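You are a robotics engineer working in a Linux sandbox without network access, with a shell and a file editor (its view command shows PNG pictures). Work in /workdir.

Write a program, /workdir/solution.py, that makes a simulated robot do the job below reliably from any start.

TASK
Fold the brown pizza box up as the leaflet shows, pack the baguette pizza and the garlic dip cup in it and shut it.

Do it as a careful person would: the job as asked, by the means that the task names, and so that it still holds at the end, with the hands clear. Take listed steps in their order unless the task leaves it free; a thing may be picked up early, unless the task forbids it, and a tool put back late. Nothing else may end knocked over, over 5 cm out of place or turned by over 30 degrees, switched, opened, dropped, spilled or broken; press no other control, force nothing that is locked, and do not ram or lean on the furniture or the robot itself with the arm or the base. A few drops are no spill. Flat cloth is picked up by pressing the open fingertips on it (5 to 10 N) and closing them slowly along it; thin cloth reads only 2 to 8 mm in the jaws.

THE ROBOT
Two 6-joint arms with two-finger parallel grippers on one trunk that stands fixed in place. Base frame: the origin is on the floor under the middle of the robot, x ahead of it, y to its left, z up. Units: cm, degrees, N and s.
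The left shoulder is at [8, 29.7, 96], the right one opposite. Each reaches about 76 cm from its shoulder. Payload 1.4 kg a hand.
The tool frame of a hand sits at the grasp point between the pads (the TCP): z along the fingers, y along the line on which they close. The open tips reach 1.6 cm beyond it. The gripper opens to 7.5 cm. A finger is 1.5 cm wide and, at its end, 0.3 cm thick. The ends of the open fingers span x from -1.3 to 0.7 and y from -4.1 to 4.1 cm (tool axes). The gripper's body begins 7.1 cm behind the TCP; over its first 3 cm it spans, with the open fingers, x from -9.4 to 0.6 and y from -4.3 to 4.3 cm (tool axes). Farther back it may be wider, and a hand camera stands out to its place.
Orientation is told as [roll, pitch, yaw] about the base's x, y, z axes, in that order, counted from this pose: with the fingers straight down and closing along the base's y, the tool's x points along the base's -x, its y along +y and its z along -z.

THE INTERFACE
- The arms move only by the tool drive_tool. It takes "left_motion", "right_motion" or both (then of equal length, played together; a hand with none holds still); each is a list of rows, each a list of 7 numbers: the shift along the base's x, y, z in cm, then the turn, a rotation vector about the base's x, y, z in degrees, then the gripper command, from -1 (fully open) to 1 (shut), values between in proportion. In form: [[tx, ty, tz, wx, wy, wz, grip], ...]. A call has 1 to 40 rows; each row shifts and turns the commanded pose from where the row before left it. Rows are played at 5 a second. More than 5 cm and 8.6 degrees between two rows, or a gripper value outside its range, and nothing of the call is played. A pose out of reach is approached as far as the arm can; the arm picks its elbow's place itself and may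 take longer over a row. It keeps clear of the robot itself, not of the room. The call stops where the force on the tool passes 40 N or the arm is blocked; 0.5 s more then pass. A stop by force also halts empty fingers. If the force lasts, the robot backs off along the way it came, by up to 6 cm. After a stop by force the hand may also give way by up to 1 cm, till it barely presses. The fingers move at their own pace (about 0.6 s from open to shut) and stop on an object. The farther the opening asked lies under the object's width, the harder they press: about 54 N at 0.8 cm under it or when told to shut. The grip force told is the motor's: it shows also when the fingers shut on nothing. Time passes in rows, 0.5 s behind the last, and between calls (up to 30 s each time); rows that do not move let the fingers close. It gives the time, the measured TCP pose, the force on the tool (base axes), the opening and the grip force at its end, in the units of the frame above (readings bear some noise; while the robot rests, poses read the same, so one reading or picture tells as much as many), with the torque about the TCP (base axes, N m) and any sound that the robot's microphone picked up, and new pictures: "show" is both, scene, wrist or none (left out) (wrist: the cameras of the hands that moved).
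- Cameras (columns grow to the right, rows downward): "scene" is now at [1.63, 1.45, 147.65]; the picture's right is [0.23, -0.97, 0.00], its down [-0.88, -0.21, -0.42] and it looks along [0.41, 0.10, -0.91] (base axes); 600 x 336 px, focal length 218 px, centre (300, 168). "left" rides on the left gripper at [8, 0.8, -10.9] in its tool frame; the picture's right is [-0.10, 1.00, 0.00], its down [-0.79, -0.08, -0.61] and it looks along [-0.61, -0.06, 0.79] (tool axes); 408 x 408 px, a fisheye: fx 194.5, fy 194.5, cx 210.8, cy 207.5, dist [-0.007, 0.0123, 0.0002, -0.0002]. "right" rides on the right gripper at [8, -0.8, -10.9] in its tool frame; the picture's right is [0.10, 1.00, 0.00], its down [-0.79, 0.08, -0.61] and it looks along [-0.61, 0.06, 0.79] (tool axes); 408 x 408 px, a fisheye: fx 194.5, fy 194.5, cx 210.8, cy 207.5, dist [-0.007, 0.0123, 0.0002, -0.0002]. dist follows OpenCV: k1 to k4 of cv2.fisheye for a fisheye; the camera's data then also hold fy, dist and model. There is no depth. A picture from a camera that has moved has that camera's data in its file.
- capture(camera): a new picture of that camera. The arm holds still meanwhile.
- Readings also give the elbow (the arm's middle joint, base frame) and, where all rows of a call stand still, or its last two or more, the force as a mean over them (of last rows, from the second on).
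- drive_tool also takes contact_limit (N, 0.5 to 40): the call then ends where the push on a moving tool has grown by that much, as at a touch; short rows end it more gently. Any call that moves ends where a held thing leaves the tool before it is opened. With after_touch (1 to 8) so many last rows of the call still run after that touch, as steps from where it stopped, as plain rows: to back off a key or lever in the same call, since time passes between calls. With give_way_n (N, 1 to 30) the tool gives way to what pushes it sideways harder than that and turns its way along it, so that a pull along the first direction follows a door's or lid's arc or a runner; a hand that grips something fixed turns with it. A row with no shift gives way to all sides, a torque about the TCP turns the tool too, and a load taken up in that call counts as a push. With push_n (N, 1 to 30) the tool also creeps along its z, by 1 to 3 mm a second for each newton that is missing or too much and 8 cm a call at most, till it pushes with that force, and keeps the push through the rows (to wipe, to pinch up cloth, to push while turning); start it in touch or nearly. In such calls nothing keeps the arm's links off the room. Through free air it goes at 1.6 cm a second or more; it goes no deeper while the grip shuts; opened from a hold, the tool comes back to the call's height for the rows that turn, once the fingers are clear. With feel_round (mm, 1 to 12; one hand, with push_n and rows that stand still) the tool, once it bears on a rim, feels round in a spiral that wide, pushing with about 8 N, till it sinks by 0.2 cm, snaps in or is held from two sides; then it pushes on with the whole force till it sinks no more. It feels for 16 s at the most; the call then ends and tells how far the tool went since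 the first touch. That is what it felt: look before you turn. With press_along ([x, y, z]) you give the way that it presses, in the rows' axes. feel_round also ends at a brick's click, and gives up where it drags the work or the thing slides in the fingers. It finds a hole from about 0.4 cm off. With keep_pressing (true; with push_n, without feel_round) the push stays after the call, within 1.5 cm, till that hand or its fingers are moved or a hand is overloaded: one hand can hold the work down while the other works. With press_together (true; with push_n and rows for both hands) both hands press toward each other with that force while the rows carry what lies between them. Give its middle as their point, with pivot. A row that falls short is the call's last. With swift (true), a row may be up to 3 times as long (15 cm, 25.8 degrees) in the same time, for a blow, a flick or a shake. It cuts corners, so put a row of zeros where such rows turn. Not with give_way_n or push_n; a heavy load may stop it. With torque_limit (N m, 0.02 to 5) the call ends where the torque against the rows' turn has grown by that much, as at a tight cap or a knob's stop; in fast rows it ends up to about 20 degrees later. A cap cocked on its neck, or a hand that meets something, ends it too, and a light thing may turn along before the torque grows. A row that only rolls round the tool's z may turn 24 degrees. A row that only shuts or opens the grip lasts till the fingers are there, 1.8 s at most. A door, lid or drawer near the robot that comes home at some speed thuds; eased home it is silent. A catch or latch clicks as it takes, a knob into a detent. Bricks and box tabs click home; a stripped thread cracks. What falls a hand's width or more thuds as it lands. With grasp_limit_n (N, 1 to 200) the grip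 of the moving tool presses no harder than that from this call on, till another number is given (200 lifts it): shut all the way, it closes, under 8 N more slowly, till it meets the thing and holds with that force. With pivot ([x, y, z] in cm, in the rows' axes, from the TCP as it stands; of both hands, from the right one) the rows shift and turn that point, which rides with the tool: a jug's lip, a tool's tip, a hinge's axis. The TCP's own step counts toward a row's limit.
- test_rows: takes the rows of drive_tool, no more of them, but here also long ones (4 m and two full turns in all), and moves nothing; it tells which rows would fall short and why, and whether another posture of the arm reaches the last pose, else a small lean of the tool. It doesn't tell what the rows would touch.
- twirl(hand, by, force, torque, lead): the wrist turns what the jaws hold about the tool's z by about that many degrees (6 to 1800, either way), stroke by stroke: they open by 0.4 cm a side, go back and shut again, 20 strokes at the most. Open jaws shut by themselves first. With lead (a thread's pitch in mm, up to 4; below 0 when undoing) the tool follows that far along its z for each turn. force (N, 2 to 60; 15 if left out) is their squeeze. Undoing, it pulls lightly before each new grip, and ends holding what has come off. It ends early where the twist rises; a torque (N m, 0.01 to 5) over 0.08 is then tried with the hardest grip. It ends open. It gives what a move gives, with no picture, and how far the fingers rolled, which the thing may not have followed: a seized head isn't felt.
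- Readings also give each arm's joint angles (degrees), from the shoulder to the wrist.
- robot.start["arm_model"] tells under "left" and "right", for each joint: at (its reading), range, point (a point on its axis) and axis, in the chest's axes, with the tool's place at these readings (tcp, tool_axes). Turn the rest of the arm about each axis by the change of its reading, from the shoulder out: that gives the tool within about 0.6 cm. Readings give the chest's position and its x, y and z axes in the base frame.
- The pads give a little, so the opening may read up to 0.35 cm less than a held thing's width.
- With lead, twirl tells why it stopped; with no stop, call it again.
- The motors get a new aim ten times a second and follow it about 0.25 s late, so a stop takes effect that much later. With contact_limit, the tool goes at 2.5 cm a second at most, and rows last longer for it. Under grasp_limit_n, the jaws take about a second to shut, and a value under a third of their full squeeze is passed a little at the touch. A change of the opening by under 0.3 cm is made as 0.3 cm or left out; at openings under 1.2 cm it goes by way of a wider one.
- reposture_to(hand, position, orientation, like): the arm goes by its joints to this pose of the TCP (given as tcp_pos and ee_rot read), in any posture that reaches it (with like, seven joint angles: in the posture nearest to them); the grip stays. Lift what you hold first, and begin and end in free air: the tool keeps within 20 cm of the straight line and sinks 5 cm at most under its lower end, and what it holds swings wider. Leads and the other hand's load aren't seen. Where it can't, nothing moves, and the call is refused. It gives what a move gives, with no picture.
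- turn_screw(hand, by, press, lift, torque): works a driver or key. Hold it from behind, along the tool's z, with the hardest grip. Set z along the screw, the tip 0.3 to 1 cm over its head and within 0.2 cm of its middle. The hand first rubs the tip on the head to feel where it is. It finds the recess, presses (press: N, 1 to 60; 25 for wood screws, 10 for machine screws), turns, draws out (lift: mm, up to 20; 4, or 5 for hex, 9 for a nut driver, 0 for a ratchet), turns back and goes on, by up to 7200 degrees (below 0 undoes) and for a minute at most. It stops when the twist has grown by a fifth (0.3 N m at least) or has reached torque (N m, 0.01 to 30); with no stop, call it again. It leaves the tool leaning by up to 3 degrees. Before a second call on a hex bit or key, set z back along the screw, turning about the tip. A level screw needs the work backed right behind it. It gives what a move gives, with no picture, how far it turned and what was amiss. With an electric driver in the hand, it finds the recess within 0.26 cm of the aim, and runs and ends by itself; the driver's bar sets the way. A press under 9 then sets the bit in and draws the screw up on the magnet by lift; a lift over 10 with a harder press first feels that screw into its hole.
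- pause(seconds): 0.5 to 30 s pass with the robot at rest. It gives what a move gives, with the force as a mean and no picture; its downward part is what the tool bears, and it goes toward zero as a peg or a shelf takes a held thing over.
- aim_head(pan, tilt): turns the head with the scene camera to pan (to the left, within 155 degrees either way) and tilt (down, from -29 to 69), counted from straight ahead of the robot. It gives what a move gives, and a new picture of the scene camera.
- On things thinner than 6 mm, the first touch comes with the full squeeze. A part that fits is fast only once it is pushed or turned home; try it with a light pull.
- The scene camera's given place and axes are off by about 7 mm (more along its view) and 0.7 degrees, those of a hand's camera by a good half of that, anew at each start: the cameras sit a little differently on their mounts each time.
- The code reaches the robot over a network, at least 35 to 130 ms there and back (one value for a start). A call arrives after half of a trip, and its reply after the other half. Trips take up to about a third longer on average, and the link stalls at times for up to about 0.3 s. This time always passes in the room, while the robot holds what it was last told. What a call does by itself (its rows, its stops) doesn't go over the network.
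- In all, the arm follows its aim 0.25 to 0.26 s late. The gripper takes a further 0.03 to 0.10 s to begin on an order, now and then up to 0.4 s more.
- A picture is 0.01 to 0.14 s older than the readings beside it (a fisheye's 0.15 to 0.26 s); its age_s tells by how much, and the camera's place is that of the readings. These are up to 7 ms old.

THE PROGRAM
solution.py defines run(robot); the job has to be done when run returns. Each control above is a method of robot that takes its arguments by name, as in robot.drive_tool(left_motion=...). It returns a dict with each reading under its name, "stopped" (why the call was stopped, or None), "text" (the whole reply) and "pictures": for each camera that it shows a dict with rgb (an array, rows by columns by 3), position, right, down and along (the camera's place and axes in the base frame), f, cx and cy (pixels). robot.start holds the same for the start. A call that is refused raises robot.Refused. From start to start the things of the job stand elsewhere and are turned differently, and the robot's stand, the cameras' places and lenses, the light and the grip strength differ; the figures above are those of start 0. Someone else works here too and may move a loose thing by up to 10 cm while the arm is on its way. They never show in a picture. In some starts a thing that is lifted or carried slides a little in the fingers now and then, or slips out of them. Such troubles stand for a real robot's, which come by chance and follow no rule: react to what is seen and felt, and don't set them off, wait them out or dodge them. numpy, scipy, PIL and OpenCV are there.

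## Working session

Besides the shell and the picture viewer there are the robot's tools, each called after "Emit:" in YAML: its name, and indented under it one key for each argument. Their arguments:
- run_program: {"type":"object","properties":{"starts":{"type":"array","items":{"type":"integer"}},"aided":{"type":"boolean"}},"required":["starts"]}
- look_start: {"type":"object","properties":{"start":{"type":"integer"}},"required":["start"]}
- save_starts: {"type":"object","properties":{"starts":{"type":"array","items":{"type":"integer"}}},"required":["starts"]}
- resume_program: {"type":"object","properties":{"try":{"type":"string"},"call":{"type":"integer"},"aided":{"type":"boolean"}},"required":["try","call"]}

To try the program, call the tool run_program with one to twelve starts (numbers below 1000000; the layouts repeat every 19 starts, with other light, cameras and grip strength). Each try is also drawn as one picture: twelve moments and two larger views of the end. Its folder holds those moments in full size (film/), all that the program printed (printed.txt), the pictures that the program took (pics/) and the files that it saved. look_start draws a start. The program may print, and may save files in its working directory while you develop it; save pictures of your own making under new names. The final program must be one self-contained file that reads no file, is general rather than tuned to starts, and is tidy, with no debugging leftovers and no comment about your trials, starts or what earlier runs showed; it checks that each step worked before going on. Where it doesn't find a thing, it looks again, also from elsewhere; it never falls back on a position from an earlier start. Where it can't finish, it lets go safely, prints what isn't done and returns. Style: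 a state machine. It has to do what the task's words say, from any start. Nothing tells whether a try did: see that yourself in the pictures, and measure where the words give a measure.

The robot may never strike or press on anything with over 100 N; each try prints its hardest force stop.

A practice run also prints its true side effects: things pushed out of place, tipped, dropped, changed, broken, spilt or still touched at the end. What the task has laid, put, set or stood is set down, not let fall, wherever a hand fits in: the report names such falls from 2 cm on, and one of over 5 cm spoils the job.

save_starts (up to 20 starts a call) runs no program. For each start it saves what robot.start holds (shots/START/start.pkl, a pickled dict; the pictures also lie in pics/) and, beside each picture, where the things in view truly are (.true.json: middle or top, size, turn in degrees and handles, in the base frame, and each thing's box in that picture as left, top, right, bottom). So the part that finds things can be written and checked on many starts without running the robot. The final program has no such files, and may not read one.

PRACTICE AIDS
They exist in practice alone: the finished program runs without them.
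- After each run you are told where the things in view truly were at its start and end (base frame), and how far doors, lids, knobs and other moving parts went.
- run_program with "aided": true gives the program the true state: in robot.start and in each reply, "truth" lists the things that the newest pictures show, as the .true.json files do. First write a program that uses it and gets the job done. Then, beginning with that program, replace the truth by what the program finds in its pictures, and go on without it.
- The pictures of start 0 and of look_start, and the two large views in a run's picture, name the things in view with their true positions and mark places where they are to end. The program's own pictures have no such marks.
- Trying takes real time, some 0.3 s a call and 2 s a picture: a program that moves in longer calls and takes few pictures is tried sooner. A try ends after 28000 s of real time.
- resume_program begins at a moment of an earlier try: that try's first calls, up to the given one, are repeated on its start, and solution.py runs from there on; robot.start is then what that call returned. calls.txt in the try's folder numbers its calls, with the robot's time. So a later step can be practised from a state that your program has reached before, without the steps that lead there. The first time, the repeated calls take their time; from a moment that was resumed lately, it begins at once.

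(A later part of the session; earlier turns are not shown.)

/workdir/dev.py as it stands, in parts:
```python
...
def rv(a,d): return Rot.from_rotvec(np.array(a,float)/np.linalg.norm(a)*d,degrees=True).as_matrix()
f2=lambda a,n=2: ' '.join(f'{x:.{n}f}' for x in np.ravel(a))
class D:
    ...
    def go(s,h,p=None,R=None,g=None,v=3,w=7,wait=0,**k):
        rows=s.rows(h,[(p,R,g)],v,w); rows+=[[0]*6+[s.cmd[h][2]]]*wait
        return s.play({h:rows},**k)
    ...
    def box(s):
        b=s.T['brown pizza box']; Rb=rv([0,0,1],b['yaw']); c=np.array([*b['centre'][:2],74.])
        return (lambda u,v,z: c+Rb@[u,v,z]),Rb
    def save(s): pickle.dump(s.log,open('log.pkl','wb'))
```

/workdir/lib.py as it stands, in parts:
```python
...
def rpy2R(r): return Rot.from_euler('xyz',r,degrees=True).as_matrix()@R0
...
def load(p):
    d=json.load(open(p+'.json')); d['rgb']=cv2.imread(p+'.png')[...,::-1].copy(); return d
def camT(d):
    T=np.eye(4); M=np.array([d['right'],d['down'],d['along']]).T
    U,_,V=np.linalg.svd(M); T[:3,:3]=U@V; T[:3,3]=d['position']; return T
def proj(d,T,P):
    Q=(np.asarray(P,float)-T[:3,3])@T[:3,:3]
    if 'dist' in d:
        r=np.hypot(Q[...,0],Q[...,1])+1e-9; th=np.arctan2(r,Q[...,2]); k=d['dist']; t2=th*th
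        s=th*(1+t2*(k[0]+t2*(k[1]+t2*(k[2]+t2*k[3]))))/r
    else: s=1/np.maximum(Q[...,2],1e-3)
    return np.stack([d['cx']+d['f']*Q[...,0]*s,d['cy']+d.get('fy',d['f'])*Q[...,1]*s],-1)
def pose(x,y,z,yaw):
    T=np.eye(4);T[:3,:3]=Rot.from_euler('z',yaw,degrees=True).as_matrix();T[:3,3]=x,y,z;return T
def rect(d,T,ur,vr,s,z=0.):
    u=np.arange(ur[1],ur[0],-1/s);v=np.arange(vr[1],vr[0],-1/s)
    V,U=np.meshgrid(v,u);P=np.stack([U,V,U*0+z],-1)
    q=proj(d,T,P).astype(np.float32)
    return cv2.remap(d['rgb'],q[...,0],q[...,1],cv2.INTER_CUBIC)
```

Emit:
run_program:
  starts: [9]

```text
start 9: the program ran to its end; ended at 27 s after 15 calls; force stops 0; side effects: none; picture: runs/005_start9/film.png
truly, at the start (base frame, cm): brown pizza box middle [43.5, 11.6, 74.1], turned -3.0 degrees; baguette pizza middle [38.4, -13.2, 75.3], turned -17.0 degrees; brown pizza box inside top [43.5, 11.7, 74.3], turned -3.0 degrees; garlic dip cup middle [60.5, -10.7, 75.4], turned 27.0 degrees; brown pizza box left front ear middle [31.8, 0.2, 74.1], turned to -0.0 degrees (shut 90.0, open 0.0); brown pizza box inner wall middle [42.8, -5.1, 74.1], turned to 0.0 degrees (shut 90.0, open 0.0); brown pizza box wall top middle [42.9, -2.6, 74.1], turned to 0.0 degrees (shut 90.0, open 0.0); brown pizza box left side middle [32.3, 12.1, 74.1], turned to 0.0 degrees (shut 90.0, open 0.0); brown pizza box front wall middle [43.0, -0.1, 74.1], turned to -0.0 degrees (shut 90.0, open 0.0); brown pizza box left back ear middle [32.9, 23.7, 74.1], turned to 0.0 degrees (shut 90.0, open 0.0); brown pizza box back wall middle [44.1, 23.3, 74.1], turned to -0.0 degrees (shut 90.0, open 0.0); brown pizza box left lid wing middle [34.4, 35.2, 74.1], turned to 0.0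 degrees (shut 90.0, open 0.0); brown pizza box right front ear middle [54.2, -0.9, 74.1], turned to -0.0 degrees (shut 90.0, open 0.0); brown pizza box lid middle [44.6, 34.5, 74.1], turned to 0.0 degrees (shut 90.0, open 0.0); brown pizza box right side middle [54.7, 11.0, 74.1], turned to 0.0 degrees (shut 90.0, open 0.0); brown pizza box right back ear middle [55.3, 22.7, 74.1], turned to 0.0 degrees (shut 90.0, open 0.0)
truly, at the end (base frame, cm): brown pizza box middle [43.5, 11.6, 74.1], turned -3.0 degrees; baguette pizza middle [38.4, -13.2, 75.3], turned -17.0 degrees; brown pizza box inside top [43.5, 11.7, 74.3], turned -3.0 degrees; garlic dip cup middle [60.5, -10.7, 75.4], turned 27.0 degrees; brown pizza box left side middle [32.3, 12.1, 74.1], turned to 0.0 degrees (shut 90.0, open 0.0); brown pizza box left back ear middle [32.9, 23.7, 74.1], turned to 0.0 degrees (shut 90.0, open 0.0); brown pizza box back wall middle [44.1, 23.3, 74.1], turned to -0.0 degrees (shut 90.0, open 0.0); brown pizza box inner wall middle [42.8, -5.1, 74.1], turned to 0.0 degrees (shut 90.0, open 0.0); brown pizza box left front ear middle [31.8, 0.2, 74.1], turned to -0.0 degrees (shut 90.0, open 0.0); brown pizza box front wall middle [43.0, -0.1, 74.1], turned to -0.0 degrees (shut 90.0, open 0.0); brown pizza box wall top middle [42.9, -2.6, 74.1], turned to 0.0 degrees (shut 90.0, open 0.0); brown pizza box right side middle [54.7, 11.0, 74.1], turned to 0.0 degrees (shut 90.0, open 0.0); brown pizza box left lid wing middle [34.4, 35.2, 74.1], turned to 0.0 degrees (shut 90.0, open 0.0); brown pizza box right back ear middle [55.3, 22.7, 74.1], turned to 0.0 degrees (shut 90.0, open 0.0); brown pizza box lid middle [44.6, 34.5, 74.1], turned to 0.0 degrees (shut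 90.0, open 0.0); brown pizza box right front ear middle [54.2, -0.9, 74.1], turned to -0.0 degrees (shut 90.0, open 0.0)
truly, parts that move: brown pizza box left front ear turns from 90 (shut) to 0 (open) degrees: -0 at the start, -0 to -0 on the way, -0 at the end; brown pizza box inner wall turns from 90 (shut) to 0 (open) degrees: 0 at the start, 0 to 0 on the way, 0 at the end; brown pizza box wall top turns from 90 (shut) to 0 (open) degrees: 0 at the start, 0 to 0 on the way, 0 at the end; brown pizza box left side turns from 90 (shut) to 0 (open) degrees: 0 at the start, 0 to 0 on the way, 0 at the end; brown pizza box front wall turns from 90 (shut) to 0 (open) degrees: -0 at the start, -0 to -0 on the way, -0 at the end; brown pizza box left back ear turns from 90 (shut) to 0 (open) degrees: 0 at the start, 0 to 0 on the way, 0 at the end; brown pizza box back wall turns from 90 (shut) to 0 (open) degrees: -0 at the start, -0 to -0 on the way, -0 at the end; brown pizza box left lid wing turns from 90 (shut) to 0 (open) degrees: 0 at the start, 0 to 0 on the way, 0 at the end
#1  r p 39.94 -13.93 97.97 e -0.06 0.07 -0.03 a 0.0 -0.5 0.0 F -3.2 -1.3 -2.2 w 7.50
#2  l p 41.85 19.88 97.18 e -0.15 -0.12 0.18 a 0.1 -0.3 0.0 F -2.9 1.2 -0.6 w 7.50
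#3  r p 39.88 -12.05 88.00 e -0.12 -0.05 0.00 a -0.1 -0.1 0.0 F -1.0 0.3 -0.3 w 7.50
#4  l p 37.75 3.17 82.22 e -0.25 0.17 0.22 a 0.1 0.4 -0.0 F -1.5 1.1 0.0 w 0.00 | 
#6  l p 37.59 7.95 77.91 e -0.41 -0.05 -0.09 a 0.3 0.8 0.2 F 0.7 -0.4 -0.3 w 0.00 | 
#8  l p 40.00 8.13 79.71 e 0.00 0.13 -0.29 a 0.2 0.2 -0.3 F 1.0 -0.6 -0.7 w 7.50 | 
#10  l p 39.90 8.16 79.70 e -0.10 0.16 -0.30 a 0.1 0.3 -0.1 F 0.0 -0.1 -0.2 w 0.00 | 
#12  l p 39.92 12.07 79.67 e -0.08 0.07 -0.33 a 0.3 0.4 0.2 F 1.3 -0.6 -0.4 w 7.48 | 
#14  l p 35.94 13.99 77.82 e -0.06 -0.01 -0.18 a 0.2 0.3 -0.5 F 1.3 -0.8 -0.3 w 7.48 |
```

```bash
cd /workdir; ls runs/005*/pics | grep png | tr '\n' ' '; python3 - <<'E'
from lib import *
import glob
run=glob.glob('runs/005*')[0]; log=pickle.load(open(run+'/log.pkl','rb'))
fs=sorted(glob.glob(run+'/pics/*_right.png'))[1:]
out=[]
for i,pl in ((0,'x'),(2,'y'),(3,'y')):
    d=load(fs[i][:-4]); r=log[3+i]
    T=np.eye(4);T[:3,:3]=rpy2R(r['left_ee_rot']);T[:3,3]=r['left_tcp_pos']
    C=np.linalg.inv(T)@camT(d); s=30
    a=np.arange(-10,10,1/s);z=np.arange(-15,3,1/s);A,Z=np.meshgrid(a,z)
    P=np.stack([-A,A*0,Z] if pl=='x' else [A*0,A,Z],-1)
    q=proj(d,C,P).astype(np.float32);im=cv2.remap(d['rgb'],q[...,0],q[...,1],cv2.INTER_CUBIC)
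    im=(255*(im/255)**.5).astype(np.uint8)
    for k in range(0,20):
        for j in range(0,18): cv2.circle(im,(k*s,j*s),3 if (k==10 or j==15) else 1,(255,0,0),-1)
    out.append(im); print(C[:3,3])
sc=sorted(glob.glob(run+'/pics/*_scene.png'))
b=[cv2.resize(cv2.imread(sc[i])[40:280,100:460,::-1],(900,600),interpolation=cv2.INTER_CUBIC) for i in (2,4)]
cv2.imwrite('view/a.png',np.vstack([np.hstack(out),np.hstack(b)])[...,::-1])
E
```

```text
000_left.png 000_right.png 000_scene.png 005_scene.png 006_right.png 007_scene.png 008_right.png 009_scene.png 010_right.png 011_scene.png 012_right.png 013_scene.png 014_right.png 015_scene.png 016_right.png [ -2.74671801 -28.82911876  -6.25965268]
[33.77608213 -0.69623556 -8.8204383 ]
[33.82352574 -0.67308428 -8.78269117]
```

View /workdir/view/a.png

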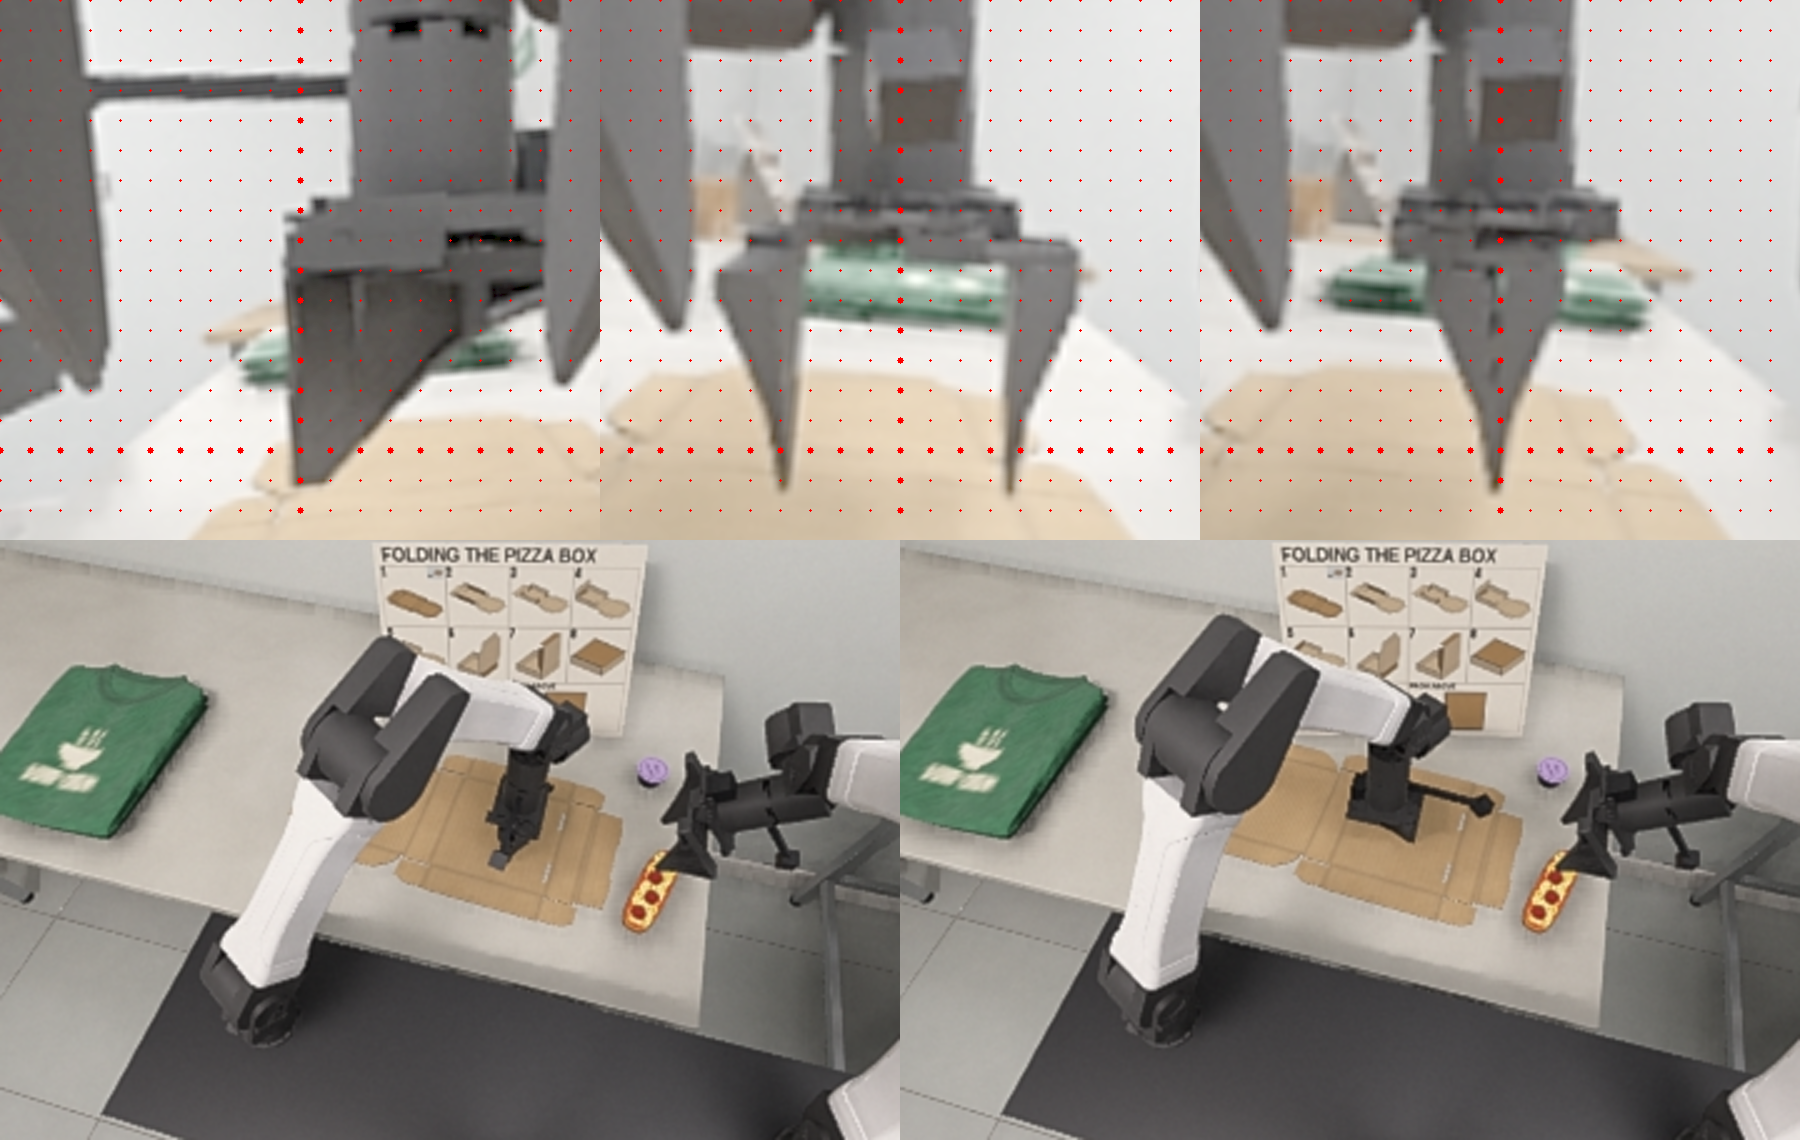

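```bash
cd /workdir; cat > kin.py <<'E'
SHOULDER = {'left': np.array([6., 30., 96.]), 'right': np.array([6., -30., 96.])}
UPPER, FORE, FORE_BEND, WRIST, HAND_LEN, HAND_OFF = 26.4, 25.22, 13.76, 7.4, 16.62, 4.41
UP = np.array([0., 0., 1.])

def solve_arm(hand, p, R):
    """Joint places and the least margin to a joint's limit (degrees; below 0: out of reach)."""
    W = p - R @ [HAND_OFF, 0, HAND_LEN]
    az = np.arctan2(*(W - SHOULDER[hand])[[1, 0]])
    e = np.array([np.cos(az), np.sin(az), 0]); n = np.array([-e[1], e[0], 0])
    side = R[:, 2] @ n
    d = R[:, 2] - side * n; d /= np.linalg.norm(d) + 1e-9
    k = np.cross(d, n)
    S = SHOULDER[hand] + 2 * e
    J = W - WRIST * d
    r, h = (J - S) @ e, J[2] - S[2]
    L = np.hypot(r, h)
    bend = np.arccos(np.clip((L * L - UPPER ** 2 - FORE ** 2) / (2 * UPPER * FORE), -1, 1))
    q2 = np.arctan2(r, h) - np.arctan2(FORE * np.sin(bend), UPPER + FORE * np.cos(bend))
    q4 = np.degrees(bend) + FORE_BEND
    q5 = 180 - np.degrees(np.arctan2(d @ e, -d[2]) + q2) - q4
    q6 = np.degrees(np.arcsin(np.clip(side, -1, 1)))
    q7 = np.degrees(np.arctan2(R[:, 1] @ k, -R[:, 0] @ k))
    margin = min(6 * (UPPER + FORE - L), 88 - abs(q5), 88 - abs(q6), 118 - abs(q7), 175 - q4)
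    E = S + UPPER * (np.sin(q2) * e + np.cos(q2) * UP)
    a = q2 + np.radians(q4) - np.pi / 2
    K = E + 6 * (np.sin(a) * e + np.cos(a) * UP)
    return dict(S=S, E=E, K=K, J=J, W=W, n=n, k=k, margin=margin, q=np.array([np.degrees(az), np.degrees(q2), q4, q5, q6, q7]), L=L)

def hand_balls(width):
    b = [(x, y, -7.8, 1.3) for x in (-8.2, -5.7, -3.1, -.5) for y in (-3.2, -1.1, 1.1, 3.2)]
    b += [(-4.4, 0, z, 3.2) for z in (-10.5, -13, -15.5)]
    b += [(x, 0, -12, .9) for x in (0, 1.5, 3, 4.5, 6)] + [(8.6, 0, -11.8, 2.2)]
    for s in (-1, 1):
        b += [(x, s * (width / 2 + y), z, r) for x, y, z, r in
              ((-.7, 1.1, -5.6, 1.3), (-3, 1.1, -5.6, 1.3), (-5.3, 1.1, -5.6, 1.3), (-.4, .8, -3.4, 1), (-2.2, .8, -3.4, 1), (-4, .7, -3.6, .9),
               (-.2, .5, -1.6, .7), (-1.4, .5, -1.6, .7), (-2.5, .5, -1.9, .6), (0, .3, -.2, .5), (-1.2, .3, -.2, .5))]
    return np.array(b)

def arm_balls(hand, p, R, width):
    a = solve_arm(hand, p, R)
    hb = hand_balls(width)
    out = [np.c_[p + hb[:, :3] @ R.T, hb[:, 3]]]
    t = np.linspace(0, 1, 6)[:, None]
    out.append(np.c_[a['S'] + t * (a['E'] - a['S']), 4.5 + 1.5 * t])
    out.append(np.c_[a['K'] + t * (a['J'] - a['K']), 5.2 - 1.4 * t])
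    out.append([[*(a['J'] + 1.5 * a['n']), 4], [*(a['J'] - 1.5 * a['n']), 4], [*(a['W'] + 3.5 * a['k']), 3.8], [*(a['W'] + 6 * a['k']), 3.8], [*a['W'], 3.6]])
    return np.vstack(out), a['margin']

def gap(A, B):
    return (np.linalg.norm(A[:, None, :3] - B[None, :, :3], axis=-1) - A[:, None, 3] - B[None, :, 3]).min()
E
cat > mk.sh <<'E'
#!/bin/bash
cat dev.py kin.py $1 > solution.py
E
python3 - <<'E'
from lib import *
exec(open('kin.py').read())
import glob
run=glob.glob('runs/005*')[0]; log=pickle.load(open(run+'/log.pkl','rb'))
fs=sorted(glob.glob(run+'/pics/*_scene.png'))
items=[(load(fs[3][:-4]),log[5])]
for s in (9,):
    items.append((load(f'shots/{s}/pics/000_scene'),pickle.load(open(f'shots/{s}/start.pkl','rb'))))
out=[]
for d,r in items:
    T=camT(d);im=cv2.resize(d['rgb'],None,fx=2.5,fy=2.5,interpolation=cv2.INTER_CUBIC)
    for h in('left','right'):
        p=np.array(r[h+'_tcp_pos']);R=rpy2R(r[h+'_ee_rot'])
        print(h,np.round(solve_arm(h,p,R)['q'],1),r[h+'_joint angles'])
        b,m=arm_balls(h,p,R,r[h+'_gripper_width'])
        for x in b:
            q=(proj(d,T,x[:3])+.5)*2.5; z=(x[:3]-T[:3,3])@T[:3,2]
            cv2.circle(im,(int(q[0]),int(q[1])),int(2.5*d['f']*x[3]/z),(255,0,0),1)
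    out.append(im[80:640])
cv2.imwrite('view/a.png',np.vstack(out)[...,::-1])
l=pickle.load(open(glob.glob('runs/004*')[0]+'/log.pkl','rb'))
for r in l: print(r['n'],round(gap(*[arm_balls(h,np.array(r[h+'_tcp_pos']),rpy2R(r[h+'_ee_rot']),r[h+'_gripper_width'])[0] for h in('left','right')]),1),end='; ')
E
```

```text
left [-2.720e+01  3.530e+01  1.017e+02  4.330e+01  1.000e-01 -1.169e+02] [27.2, 35.3, 0.0, 101.7, 43.4, 90.1, 117.0]
right [ 12.6  18.9 113.5  31.8  50.1 -70. ] [12.6, 19.0, 0.0, 113.5, 31.9, 39.9, -70.0]
left [-27.4   9.4  91.9  78.1  -0.3 -27.5] [27.4, 9.4, 0.0, 91.8, 78.1, 89.7, 27.5]
right [33.3 19.7 87.7 72.4 -0.1 33.2] [33.3, 19.7, 0.0, 87.8, 72.4, 90.1, 33.2]
1 15.8; 2 11.0; 3 9.5; 4 1.9; 6 -1.4; 8 11.0; 9 17.5; 10 17.2; 11 3.9; 12 2.7; 13 2.6; 14 2.5; 15 2.5; 16 2.5; 17 2.5; 18 2.4; 19 2.4; 20 2.3; 21 2.2; 22 2.4; 23 2.2; 24 2.4; 25 2.2; 26 3.3; 27 2.2; 28 4.0; 30 3.9; 
```

View /workdir/view/a.png

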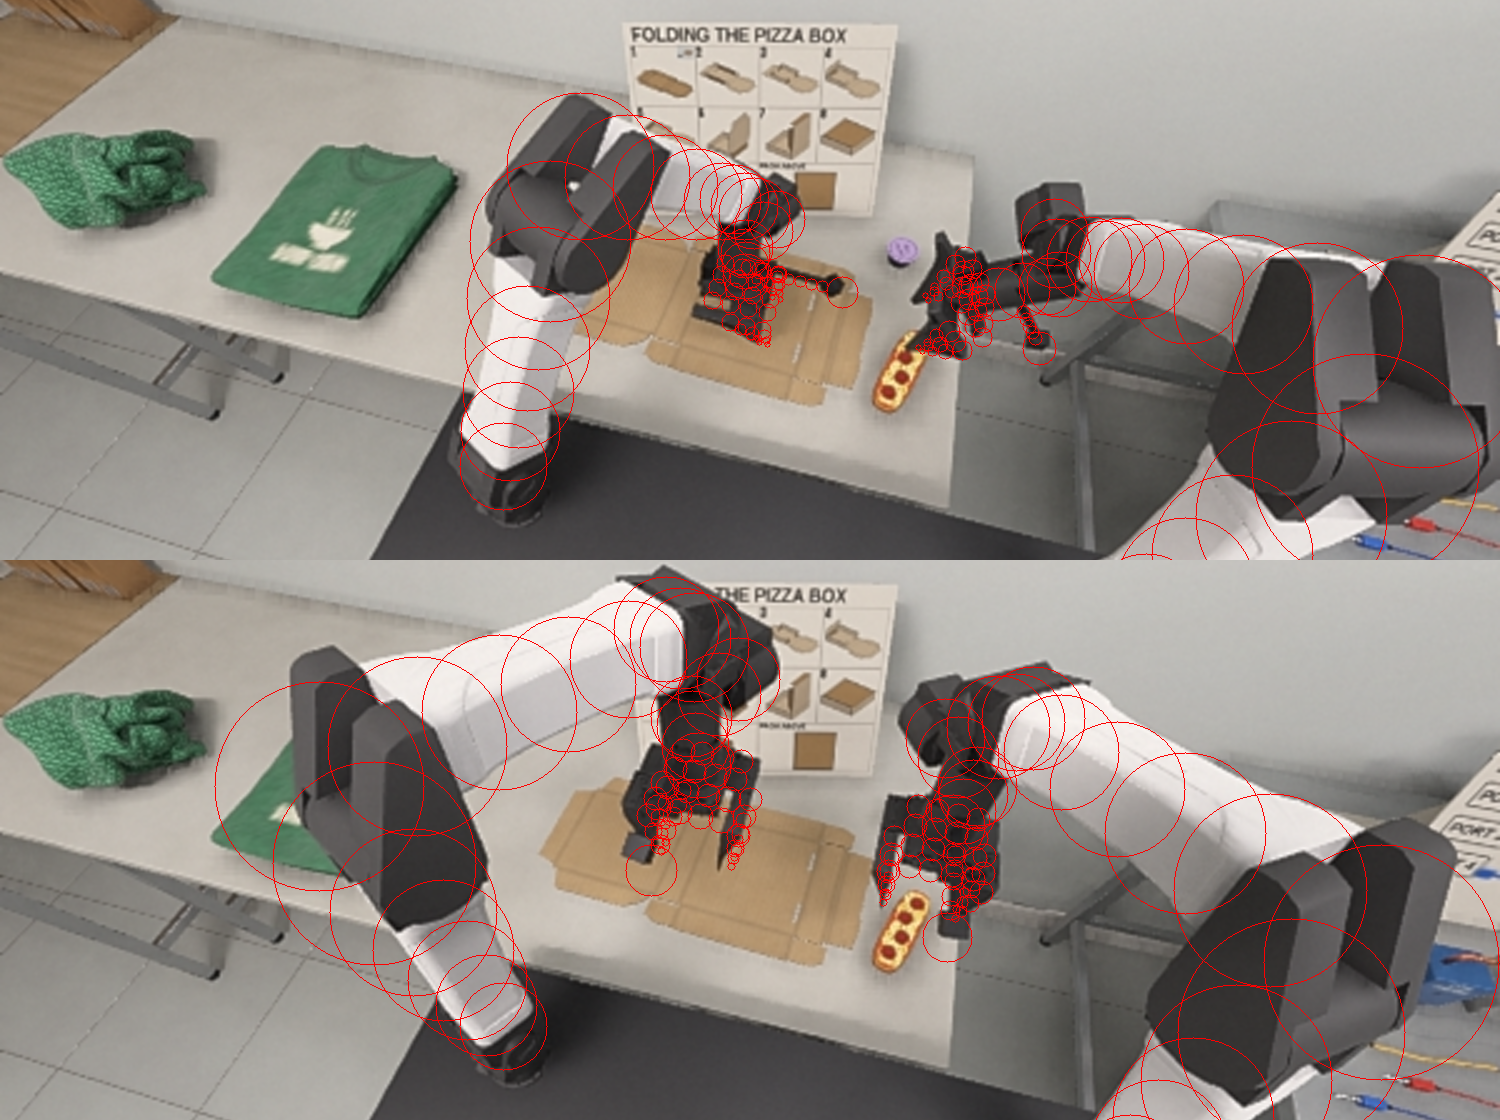

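```bash
cd /workdir; sed -i "s/\[\*(a\['W'\] + 6 \* a\['k'\]), 3.8\]/[*(a['W'] + 8 * a['k']), 4.2]/" kin.py
cat > plan_dev.py <<'E'
def best_hold(hand, pts, others, width=0, yaws=range(-180,180,15), leans=(0,10,20,30,40)):
    best=None
    for P in pts:
      for yaw in yaws:
        for lean in leans:
            for dirn in (range(0,360,30) if lean else [0]):
                a=np.radians(dirn); R=rv([-np.sin(a),np.cos(a),0],lean)@rpy2R([0,0,yaw]) if lean else rpy2R([0,0,yaw])
                if width and abs(R[2,1])>.02: continue
                p=P-R@[0,0,1.6]
                if solve_arm(hand,p,R)['margin']<10: continue
                b,m=arm_balls(hand,p,R,width)
                if (b[:,2]-b[:,3])[b[:,3]>1.2].min()<76.5: continue
                g=min(gap(b,o) for o in others)
                sc=min(g,5)-lean*.03
                if best is None or sc>best[0]: best=(sc,g,p,R,yaw,lean,dirn)
    print('hold',f2(best[:2]),f2(best[2]),best[4:])
    return best[2],best[3]
E
cat > mk.sh <<'E'
#!/bin/bash
cat dev.py kin.py plan_dev.py $1 > solution.py
E
cat > e2.py <<'E'
def run(robot):
    d=D(robot); B,Rb=d.box()
    d.go('right',[35,-14,95],rpy2R([0,0,60]),-1)
    def RR(t): return Rb@rv([1,0,0],15)@rv([0,1,0],-t)@rpy2R([0,0,90])
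    def tcp(u,v,z,R,w=7.5): # inner corner of the outer finger's tip
        s=np.sign((Rb.T@R)[0,1])
        return B(u,v,z)-R@[0,-s*w/2,1.6]
    V=-5
    others=[arm_balls('right',tcp(u,V,z,RR(t)),RR(t),7.5)[0] for u,z,t in((-15,0,30),(-9,2.5,0),(-6,2.5,0))]
    p,RL=best_hold('left',[B(-2,7.5,.3)],others)
    d.go('left',p+[0,0,6],RL,g=1,wait=2)
    d.go('left',p-[0,0,2],v=1,wait=2,show='wrist')
    R=RR(30)
    d.go('right',tcp(-15,V,6,R),R,g=-1,wait=2)
    d.go('right',tcp(-15,V,-.5,R),v=1,wait=2,show='wrist')
    for u,z in((-14,-.5),(-13,-.5),(-12.3,-.5),(-12.2,.4),(-12,1),(-11.6,1.6),(-11,2.2),(-10,2.7)):
        d.go('right',tcp(u,V,z,R),v=.4,wait=1,show='wrist',tag=f'{u} {z}')
    R=RR(0)
    for u,z in((-9.3,2.7),(-12,2.7),(-8,2.7),(-12,2.7),(-7,2.7),(-12,2.7),(-6,2.4),(-12,2.4)):
        d.go('right',tcp(u,V,z,R),R,v=1,wait=2,show='wrist',tag=f'{u} {z}')
    robot.pause(seconds=10); d.n+=1
    d.go('right',None,wait=1,show='wrist')
    d.save()
E
./mk.sh e2.py; python3 - <<'E'
from lib import *
import glob
exec(open('kin.py').read())
l=pickle.load(open(glob.glob('runs/004*')[0]+'/log.pkl','rb'))
for r in l: print(r['n'],round(gap(*[arm_balls(h,np.array(r[h+'_tcp_pos']),rpy2R(r[h+'_ee_rot']),r[h+'_gripper_width'])[0] for h in('left','right')]),1),end='; ')
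E
```

```text
1 14.3; 2 8.7; 3 9.5; 4 1.5; 6 -1.4; 8 11.0; 9 17.5; 10 17.2; 11 3.9; 12 2.7; 13 2.6; 14 2.5; 15 2.5; 16 2.5; 17 2.5; 18 2.4; 19 2.4; 20 2.3; 21 2.2; 22 2.4; 23 2.2; 24 2.4; 25 2.2; 26 3.3; 27 2.2; 28 4.0; 30 3.9; 
```

Emit:
run_program:
  starts: [9]
  aided: true

```text
start 9: the program ran to its end; ended at 50 s after 23 calls; force stops 0; side effects: pizza box is still touched; picture: runs/006_start9/film.png
truly, at the start (base frame, cm): brown pizza box middle [43.5, 11.6, 74.1], turned -3.0 degrees; baguette pizza middle [38.4, -13.2, 75.3], turned -17.0 degrees; brown pizza box inside top [43.5, 11.7, 74.3], turned -3.0 degrees; garlic dip cup middle [60.5, -10.7, 75.4], turned 27.0 degrees; brown pizza box left front ear middle [31.8, 0.2, 74.1], turned to -0.0 degrees (shut 90.0, open 0.0); brown pizza box inner wall middle [42.8, -5.1, 74.1], turned to 0.0 degrees (shut 90.0, open 0.0); brown pizza box wall top middle [42.9, -2.6, 74.1], turned to 0.0 degrees (shut 90.0, open 0.0); brown pizza box left side middle [32.3, 12.1, 74.1], turned to 0.0 degrees (shut 90.0, open 0.0); brown pizza box front wall middle [43.0, -0.1, 74.1], turned to -0.0 degrees (shut 90.0, open 0.0); brown pizza box left back ear middle [32.9, 23.7, 74.1], turned to 0.0 degrees (shut 90.0, open 0.0); brown pizza box back wall middle [44.1, 23.3, 74.1], turned to -0.0 degrees (shut 90.0, open 0.0); brown pizza box left lid wing middle [34.4, 35.2, 74.1], turned to 0.0 degrees (shut 90.0, open 0.0); brown pizza box right front ear middle [54.2, -0.9, 74.1], turned to -0.0 degrees (shut 90.0, open 0.0); brown pizza box lid middle [44.6, 34.5, 74.1], turned to 0.0 degrees (shut 90.0, open 0.0); brown pizza box right side middle [54.7, 11.0, 74.1], turned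 to 0.0 degrees (shut 90.0, open 0.0); brown pizza box right back ear middle [55.3, 22.7, 74.1], turned to 0.0 degrees (shut 90.0, open 0.0)
truly, at the end (base frame, cm): brown pizza box middle [43.7, 11.5, 74.1], turned -2.0 degrees; baguette pizza middle [38.4, -13.2, 75.3], turned -17.0 degrees; brown pizza box inside top [43.8, 11.6, 74.3], turned -2.0 degrees; garlic dip cup middle [60.5, -10.7, 75.4], turned 27.0 degrees; brown pizza box back wall middle [44.2, 23.2, 74.1], turned to 0.0 degrees (shut 90.0, open 0.0); brown pizza box left front ear middle [32.1, -0.1, 74.2], turned to 0.0 degrees (shut 90.0, open 0.0); brown pizza box left side middle [32.5, 11.9, 74.1], turned to 0.0 degrees (shut 90.0, open 0.0); brown pizza box left back ear middle [33.0, 23.5, 74.2], turned to 0.0 degrees (shut 90.0, open 0.0); brown pizza box front wall middle [43.3, -0.3, 74.2], turned to -0.0 degrees (shut 90.0, open 0.0); brown pizza box wall top middle [43.2, -2.8, 74.1], turned to 0.0 degrees (shut 90.0, open 0.0); brown pizza box right back ear middle [55.4, 22.7, 74.2], turned to 0.0 degrees (shut 90.0, open 0.0); brown pizza box inner wall middle [43.1, -5.2, 74.2], turned to -0.0 degrees (shut 90.0, open 0.0); brown pizza box lid middle [44.6, 34.4, 74.1], turned to -0.0 degrees (shut 90.0, open 0.0); brown pizza box right side middle [55.0, 11.0, 74.2], turned to 0.0 degrees (shut 90.0, open 0.0); brown pizza box left lid wing middle [34.3, 35.0, 74.1], turned to 0.0 degrees (shut 90.0, open 0.0); brown pizza box right lid wing middle [54.9, 34.3, 74.1], turned to 0.0 degrees (shut 90.0, open 0.0)
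truly, parts that move: brown pizza box left front ear turns from 90 (shut) to 0 (open) degrees: -0 at the start, -0 to -0 on the way, 0 at the end; brown pizza box inner wall turns from 90 (shut) to 0 (open) degrees: 0 at the start, 0 to 0 on the way, -0 at the end; brown pizza box wall top turns from 90 (shut) to 0 (open) degrees: 0 at the start, 0 to 0 on the way, 0 at the end; brown pizza box left side turns from 90 (shut) to 0 (open) degrees: 0 at the start, 0 to 0 on the way, 0 at the end; brown pizza box front wall turns from 90 (shut) to 0 (open) degrees: -0 at the start, -0 to -0 on the way, -0 at the end; brown pizza box left back ear turns from 90 (shut) to 0 (open) degrees: 0 at the start, 0 to 0 on the way, 0 at the end; brown pizza box back wall turns from 90 (shut) to 0 (open) degrees: -0 at the start, -0 to -0 on the way, 0 at the end; brown pizza box left lid wing turns from 90 (shut) to 0 (open) degrees: 0 at the start, 0 to 0 on the way, 0 at the end
 -0.3 0.2 0.1 F -1.4 -0.7 -1.4 w 7.50
hold 4.28 4.88 41.90 19.74 75.80 (15, 20, 90)
#2  l p 41.72 19.69 81.74 e -0.18 -0.05 -0.06 a 0.3 -0.0 -0.3 F -1.8 -0.3 -0.0 w 0.00
#3  l p 42.07 19.74 75.71 e 0.17 -0.00 1.91 a -1.1 0.3 0.2 F -2.1 1.8 9.2 w 0.00 |  box 43.5 11.6 74.1 -3.0 t0
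#4  r p 30.52 6.36 83.49 e -0.14 -0.06 0.34 a 0.0 0.2 -0.1 F -0.4 -1.4 0.2 w 7.50
#5  r p 30.58 6.55 78.06 e -0.08 0.13 1.41 a 0.2 -0.3 0.0 F -2.5 -1.1 8.5 w 7.48 |  box 43.5 11.6 74.1 -3.0 t0
#6 -14 -0.5 r p 30.74 6.55 78.00 e -0.92 0.18 1.35 a -0.4 0.4 1.0 F -4.4 -2.7 7.7 w 7.50 |  box 43.5 11.6 74.1 -3.0 t0
#7 -13 -0.5 r p 30.95 6.58 77.91 e -1.71 0.26 1.26 a -0.7 2.3 1.7 F -5.9 -2.2 9.1 w 7.50 |  box 43.5 11.6 74.1 -3.0 t0
#8 -12.3 -0.5 r p 31.19 6.62 77.83 e -2.17 0.34 1.18 a -0.9 3.3 2.2 F -5.9 -1.3 9.3 w 7.50 |  box 43.5 11.5 74.1 -3.0 t0
#9 -12.2 0.4 r p 32.55 6.47 78.14 e -0.91 0.20 0.59 a 0.3 2.0 0.6 F -2.5 -1.8 4.0 w 7.50 |  box 43.7 11.5 74.1 -2.0 t0
#10 -12 1 r p 32.58 6.46 78.18 e -1.07 0.20 0.03 a 0.2 2.0 0.7 F -2.4 -0.2 1.9 w 7.50 |  box 43.7 11.5 74.1 -2.0 t0
#11 -11.6 1.6 r p 33.65 6.28 78.65 e -0.40 0.04 -0.10 a 0.1 1.1 0.1 F 0.3 -0.1 0.4 w 7.50 |  box 43.7 11.5 74.1 -2.0 t0
#12 -11 2.2 r p 34.42 6.27 79.09 e -0.23 0.06 -0.26 a 0.0 0.7 0.1 F -1.2 -2.9 0.1 w 7.50 |  box 43.7 11.5 74.1 -2.0 t0
#13 -10 2.7 r p 35.50 5.99 79.59 e -0.15 -0.17 -0.26 a -0.2 0.2 -0.1 F -0.1 -0.2 -0.8 w 7.50 |  box 43.7 11.5 74.1 -2.0 t0
#14 -9.3 2.7 r p 37.63 6.51 78.44 e -0.04 0.03 0.19 a 0.3 -0.1 -0.2 F -1.6 -1.6 0.2 w 7.50 |  box 43.7 11.5 74.1 -2.0 t0
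#15 -12 2.7 r p 35.04 6.49 78.04 e 0.06 -0.14 -0.21 a -0.2 0.2 0.4 F 2.2 2.0 -0.5 w 7.50 |  box 43.7 11.5 74.1 -2.0 t0
#16 -8 2.7 r p 38.97 6.47 78.42 e -0.00 0.05 0.17 a -0.1 -0.3 0.1 F -2.1 -1.2 0.2 w 7.50 |  box 43.7 11.5 74.1 -2.0 t0
#17 -12 2.7 r p 35.03 6.48 77.90 e 0.05 -0.15 -0.35 a -0.3 0.3 0.3 F 1.6 1.3 -0.4 w 7.50 |  box 43.7 11.5 74.1 -2.0 t0
#18 -7 2.7 r p 39.95 6.22 78.41 e -0.02 -0.14 0.16 a -0.0 -0.4 0.1 F -2.3 -2.1 0.4 w 7.50 |  box 43.7 11.5 74.1 -2.0 t0
#19 -12 2.7 r p 34.79 6.45 77.91 e -0.19 -0.18 -0.34 a -0.4 0.4 0.3 F 0.6 1.1 -0.4 w 7.50 |  box 43.7 11.5 74.1 -2.0 t0
#20 -6 2.4 r p 40.92 6.45 78.33 e -0.05 0.14 0.38 a -0.0 -0.4 0.1 F -2.2 -1.8 0.3 w 7.50 |  box 43.7 11.5 74.1 -2.0 t0
#21 -12 2.4 r p 34.90 6.41 77.76 e -0.08 -0.22 -0.19 a -0.3 0.3 0.4 F 1.4 1.8 -0.7 w 7.50 |  box 43.7 11.5 74.1 -2.0 t0
#23  r p 34.87 6.43 77.78 e -0.11 -0.20 -0.17 a -0.3 0.3 0.4 F 0.8 0.6 -0.4 w 7.50 |  box 43.7 11.5 74.1 -2.0 t0
```

```bash
cd /workdir; python3 - <<'E'
from lib import *
import glob
exec(open('kin.py').read())
l=pickle.load(open(glob.glob('runs/004*')[0]+'/log.pkl','rb'))
r=l[15]; A,B=[arm_balls(h,np.array(r[h+'_tcp_pos']),rpy2R(r[h+'_ee_rot']),r[h+'_gripper_width'])[0] for h in('left','right')]
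D=np.linalg.norm(A[:,None,:3]-B[None,:,:3],axis=-1)-A[:,None,3]-B[None,:,3]
for k in np.argsort(D.ravel())[:6]: i,j=divmod(k,len(B)); print(i,j,len(A),D[i,j].round(1),A[i].round(1),B[j].round(1))
fs=sorted(glob.glob('runs/006*/pics/*right.png'))
ims=[cv2.resize(cv2.rotate(cv2.imread(f),cv2.ROTATE_180)[170:270,100:200],None,fx=3,fy=3,interpolation=cv2.INTER_CUBIC) for f in fs[1:7]]
g=sorted(glob.glob('runs/004*/film/*')); print(g[6])
b=cv2.imread(g[6]); print(b.shape); b=cv2.resize(b[20:220,130:470],(900,530),interpolation=cv2.INTER_CUBIC)
cv2.imwrite('view/a.png',np.hstack([np.vstack([np.hstack(ims[:3]),np.hstack(ims[3:])]),np.pad(b,((0,70),(0,0),(0,0)))]))
E
```

```text
0 27 64 2.4 [38.1 16.3 86.4  1.3] [33.9 13.6 86.8  1.3]
0 30 64 3.5 [38.1 16.3 86.4  1.3] [34.5 12.2 84.9  0.9]
0 26 64 4.0 [38.1 16.3 86.4  1.3] [33.8 11.3 86.8  1.3]
27 27 64 4.0 [36.9 18.1 83.   1.3] [33.9 13.6 86.8  1.3]
1 27 64 4.2 [40.1 16.1 86.6  1.3] [33.9 13.6 86.8  1.3]
0 0 64 4.2 [38.1 16.3 86.4  1.3] [31.4 16.5 87.8  1.3]
runs/004_start9/film/06_30s.png
(400, 640, 3)
```

View /workdir/view/a.png

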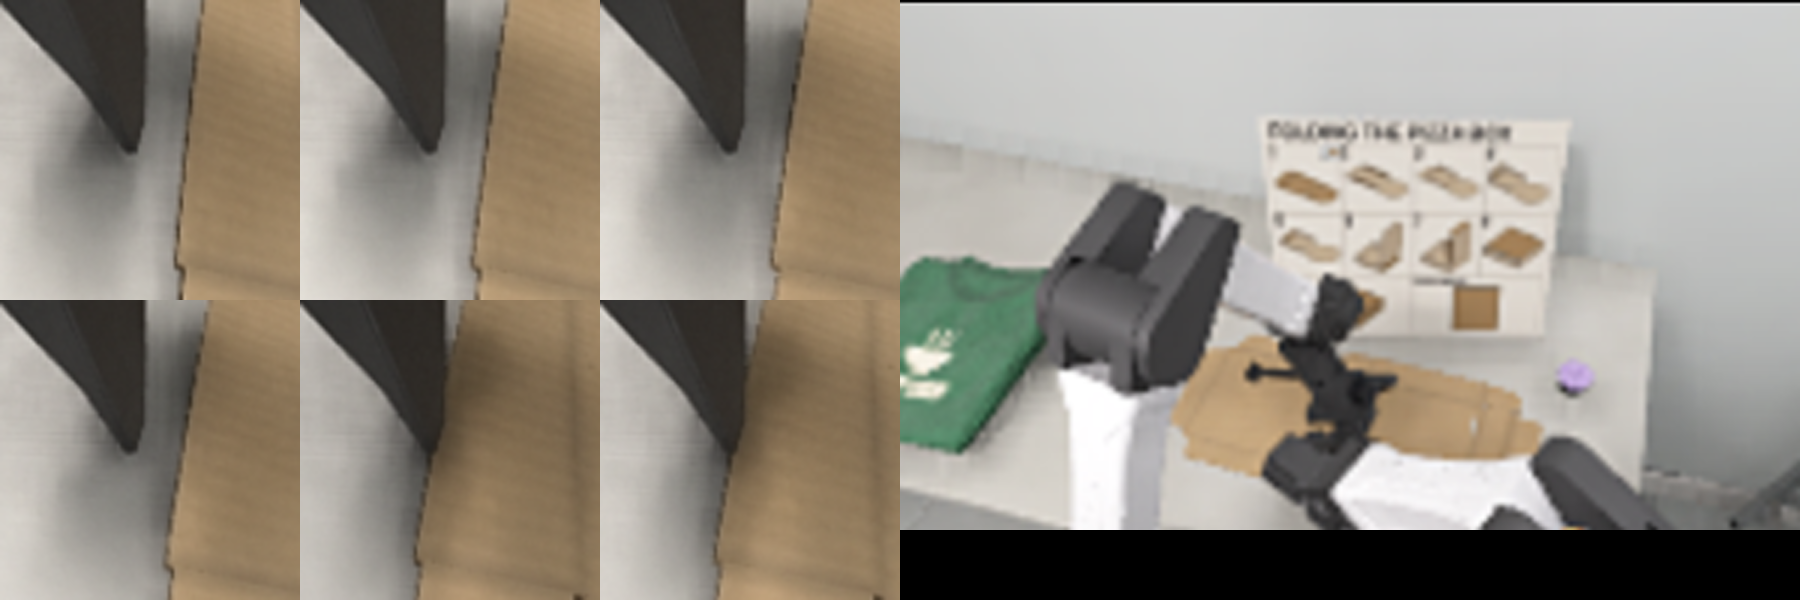

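```bash
cd /workdir; python3 - <<'E'
import re
s=open('kin.py').read()
s=s.replace("((-.7, 1.1, -5.6, 1.3), (-3, 1.1, -5.6, 1.3), (-5.3, 1.1, -5.6, 1.3),","((-.7, 1.1, -5.8, 1.4), (-3, 1.1, -5.8, 1.4), (-5.3, 1.1, -5.8, 1.4), (-7.8, 1.1, -6.2, 1.5),")
open('kin.py','w').write(s)
E
cat > model.py <<'E'
THICK = .3

def _mirror(points):
    return [(-u, v) for u, v in points[::-1]]

def _both(points):
    return points + _mirror(points)

def _panels():
    """name: (parent, point on the crease, axis of the fold, outline in the flat blank)."""
    P = {'base': (None, None, None, _both([(9.05, -9.55), (9.05, 9.55)])),
         'front': ('base', (0, -9.55), (-1, 0), _both([(9.05, -13.87), (9.05, -9.55)])),
         'top': ('front', (0, -13.87), (-1, 0), _both([(8.75, -14.55), (8.75, -13.87)])),
         'inner': ('top', (0, -14.55), (-1, 0), _both([(3.3, -18.6), (3.5, -18.85), (6.6, -18.85), (6.8, -18.6), (8.7, -18.6), (8.75, -14.55)])),
         'back': ('base', (0, 9.55), (1, 0), _both([(9.05, 9.55), (9.05, 13.87)])),
         'lid': ('back', (0, 13.87), (1, 0), _both([(8.58, 13.87), (8.58, 32.0)])),
         'flap': ('lid', (0, 32.0), (1, 0), _both([(7.9, 32.0), (6.85, 35.35)]))}
    for s, tag in ((1, '+'), (-1, '-')):
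        m = (lambda q: q) if s > 0 else _mirror
        P['side' + tag] = ('base', (9.05 * s, 0), (0, -s), m([(9.05, -9.22), (13.35, -9.22), (13.35, 9.22), (9.05, 9.22)]))
        P['fear' + tag] = ('side' + tag, (0, -9.22), (-1, 0), m([(9.25, -14.67), (12.2, -14.67), (13.2, -12.9), (13.2, -9.22), (9.25, -9.22)]))
        P['bear' + tag] = ('side' + tag, (0, 9.22), (1, 0), m([(9.25, 9.22), (13.2, 9.22), (13.2, 12.3), (12.2, 14.09), (9.25, 14.09)]))
        P['wing' + tag] = ('lid', (8.58 * s, 0), (0, -s), m([(8.58, 14.6), (10.3, 15.7), (11.93, 18.3), (11.93, 30.0), (8.58, 31.2)]))
    return P

PANELS = _panels()

def panel_frames(angles):
    """For each panel the 4x4 move from the flat blank to its folded place, in the box's frame."""
    F = {}
    for name, (parent, at, axis, _) in PANELS.items():
        T = np.eye(4)
        if parent:
            c = np.array([*at, THICK / 2])
            T[:3, :3] = Rot.from_rotvec(np.array([*axis, 0.]) * np.radians(angles.get(name, 0.))).as_matrix()
            T[:3, 3] = c - T[:3, :3] @ c
            T = F[parent] @ T
        F[name] = T
    return F
E
cat > fit0.py <<'E'
from lib import *
from scipy.optimize import least_squares
from scipy.ndimage import map_coordinates
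exec(open('model.py').read())
def samples():
    P=[];N=[]
    polys=[np.array(p[3],np.float32) for p in PANELS.values()]
    for poly in polys:
        for a,b in zip(poly,np.roll(poly,-1,0)):
            L=np.linalg.norm(b-a)
            if L<1: continue
            t=(b-a)/L;n=np.array([t[1],-t[0]])
            for s in np.arange(.4,L-.3,.5):
                q=a+t*s
                if all(cv2.pointPolygonTest(o,tuple(map(float,q+n*k)),False)<0 for o in polys for k in(.1,.5,.9)): P.append([*q,.3]);N.append([*n,0])
    return np.array(P),np.array(N)
SP,SN=samples()
def warm(d):
    f=cv2.GaussianBlur(d['rgb'].astype(np.float32),(0,0),.6)+6
    return np.log(f[...,0]/f[...,2]),f.mean(-1)
def moved(T,x):
    M=np.eye(4);M[:3,:3]=Rot.from_rotvec(x[:3]).as_matrix();M[:3,3]=x[3:];return T@M
def fitflat(d,T,reach=(12,8,5,3,3)):
    c,l=warm(d); white=np.percentile(l,80)
    for rr in reach:
        P=SP.copy(); facing=((T[:3,3]-P)*SN).sum(1)>0; P[facing,2]=.15
        q=proj(d,T,P); tq=proj(d,T,P+.1*np.cross([0,0,1],SN))-q; n=np.c_[tq[:,1],-tq[:,0]]; n/=np.linalg.norm(n,axis=1)[:,None]
        n*=np.sign(((proj(d,T,P+.1*SN)-q)*n).sum(1))[:,None]
        s=np.arange(-rr-3,rr+3.01,.25); X=q[:,None]+n[:,None]*s[:,None]
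        C=map_coordinates(c,[X[...,1],X[...,0]],order=1,cval=np.nan);L=map_coordinates(l,[X[...,1],X[...,0]],order=1,cval=0)
        g=(C[:,8:-16]-C[:,16:-8])+.5*(C[:,:-24]-C[:,24:]); g[~np.isfinite(g)]=0
        g[(L[:,:-24]<.4*white)|(L[:,24:]<.4*white)]=0
        k=g.argmax(1); gm=g.max(1); w=np.clip(g-.7*gm[:,None],0,None)*(abs(np.arange(g.shape[1])-k[:,None])<8); off=(w*s[12:-12]).sum(1)/(w.sum(1)+1e-9)
        ok=(gm>.3)&(k>0)&(k<g.shape[1]-1)
        tgt=q+n*off[:,None]
        r=least_squares(lambda x:((proj(d,moved(T,x),P[ok])-tgt[ok])*n[ok]).sum(1),np.zeros(6),loss='cauchy',f_scale=rr/5,x_scale=[.01]*3+[.3]*3)
        T=moved(T,r.x)
    return T,ok.sum(),np.median(abs(r.fun))
def diff(T0,T):
    return np.round(T[:3,3]-T0[:3,3],2),np.round(Rot.from_matrix(T[:3,:3]@T0[:3,:3].T).as_rotvec(degrees=True),1)
if __name__=='__main__':
    import glob
    acc=[]
    for B,fs in ((pose(40,25.4,74,-15),[f'runs/002_start0/pics/{n}_left' for n in('000','012','014','016')]),(pose(43.5,11.6,74,-3),['runs/003_start9/pics/'+n for n in('000_left','005_right','006_left','010_left','013_left','015_left','028_left')])):
        for f in fs:
            d=load(f);T0=np.linalg.inv(B)@camT(d);T,n,e=fitflat(d,T0); print(f,n,round(e,2),*diff(T0,T))
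            acc.append(rect(d,T,(-15,15),(-20,37),30,.3))
    im=np.vstack([acc[1],acc[3]]).copy()
    for k in (0,1):
      for p in PANELS.values():
        for u,v in p[3]: cv2.circle(im,(int((37-v)*30),int((15-u)*30)+900*k),2,(0,0,255),-1)
    cv2.imwrite('view/a.png',im[...,::-1])
E
python3 fit0.py
```

```text
runs/002_start0/pics/000_left 235 0.15 [-0.06  0.12  0.18] [1.  0.1 0. ]
runs/002_start0/pics/012_left 215 0.22 [ 0.23 -0.12  0.16] [ 1.2 -0.1 -0.3]
runs/002_start0/pics/014_left 170 0.15 [ 0.06 -0.13  0.03] [ 1.5 -0.6 -0.1]
runs/002_start0/pics/016_left 240 0.13 [ 0.34  0.07 -0.01] [ 0.4  0.2 -0.4]
runs/003_start9/pics/000_left 230 0.14 [0.99 1.01 0.83] [2.3 3.4 1.3]
runs/003_start9/pics/005_right 235 0.12 [-0.15 -0.14  0.61] [-3.1  2.5 -2.7]
runs/003_start9/pics/006_left 257 0.17 [1.2  1.36 1.21] [2.6 3.7 1.5]
runs/003_start9/pics/010_left 143 0.11 [ 0.78  0.74 -0.22] [2.7 3.9 1.4]
runs/003_start9/pics/013_left 196 0.19 [1.1  0.92 1.03] [2.1 4.  2.1]
runs/003_start9/pics/015_left 162 0.2 [1.14 0.94 1.  ] [2.1 4.  1.7]
runs/003_start9/pics/028_left 138 0.2 [1.04 1.02 1.16] [2.2 4.1 1.7]
```

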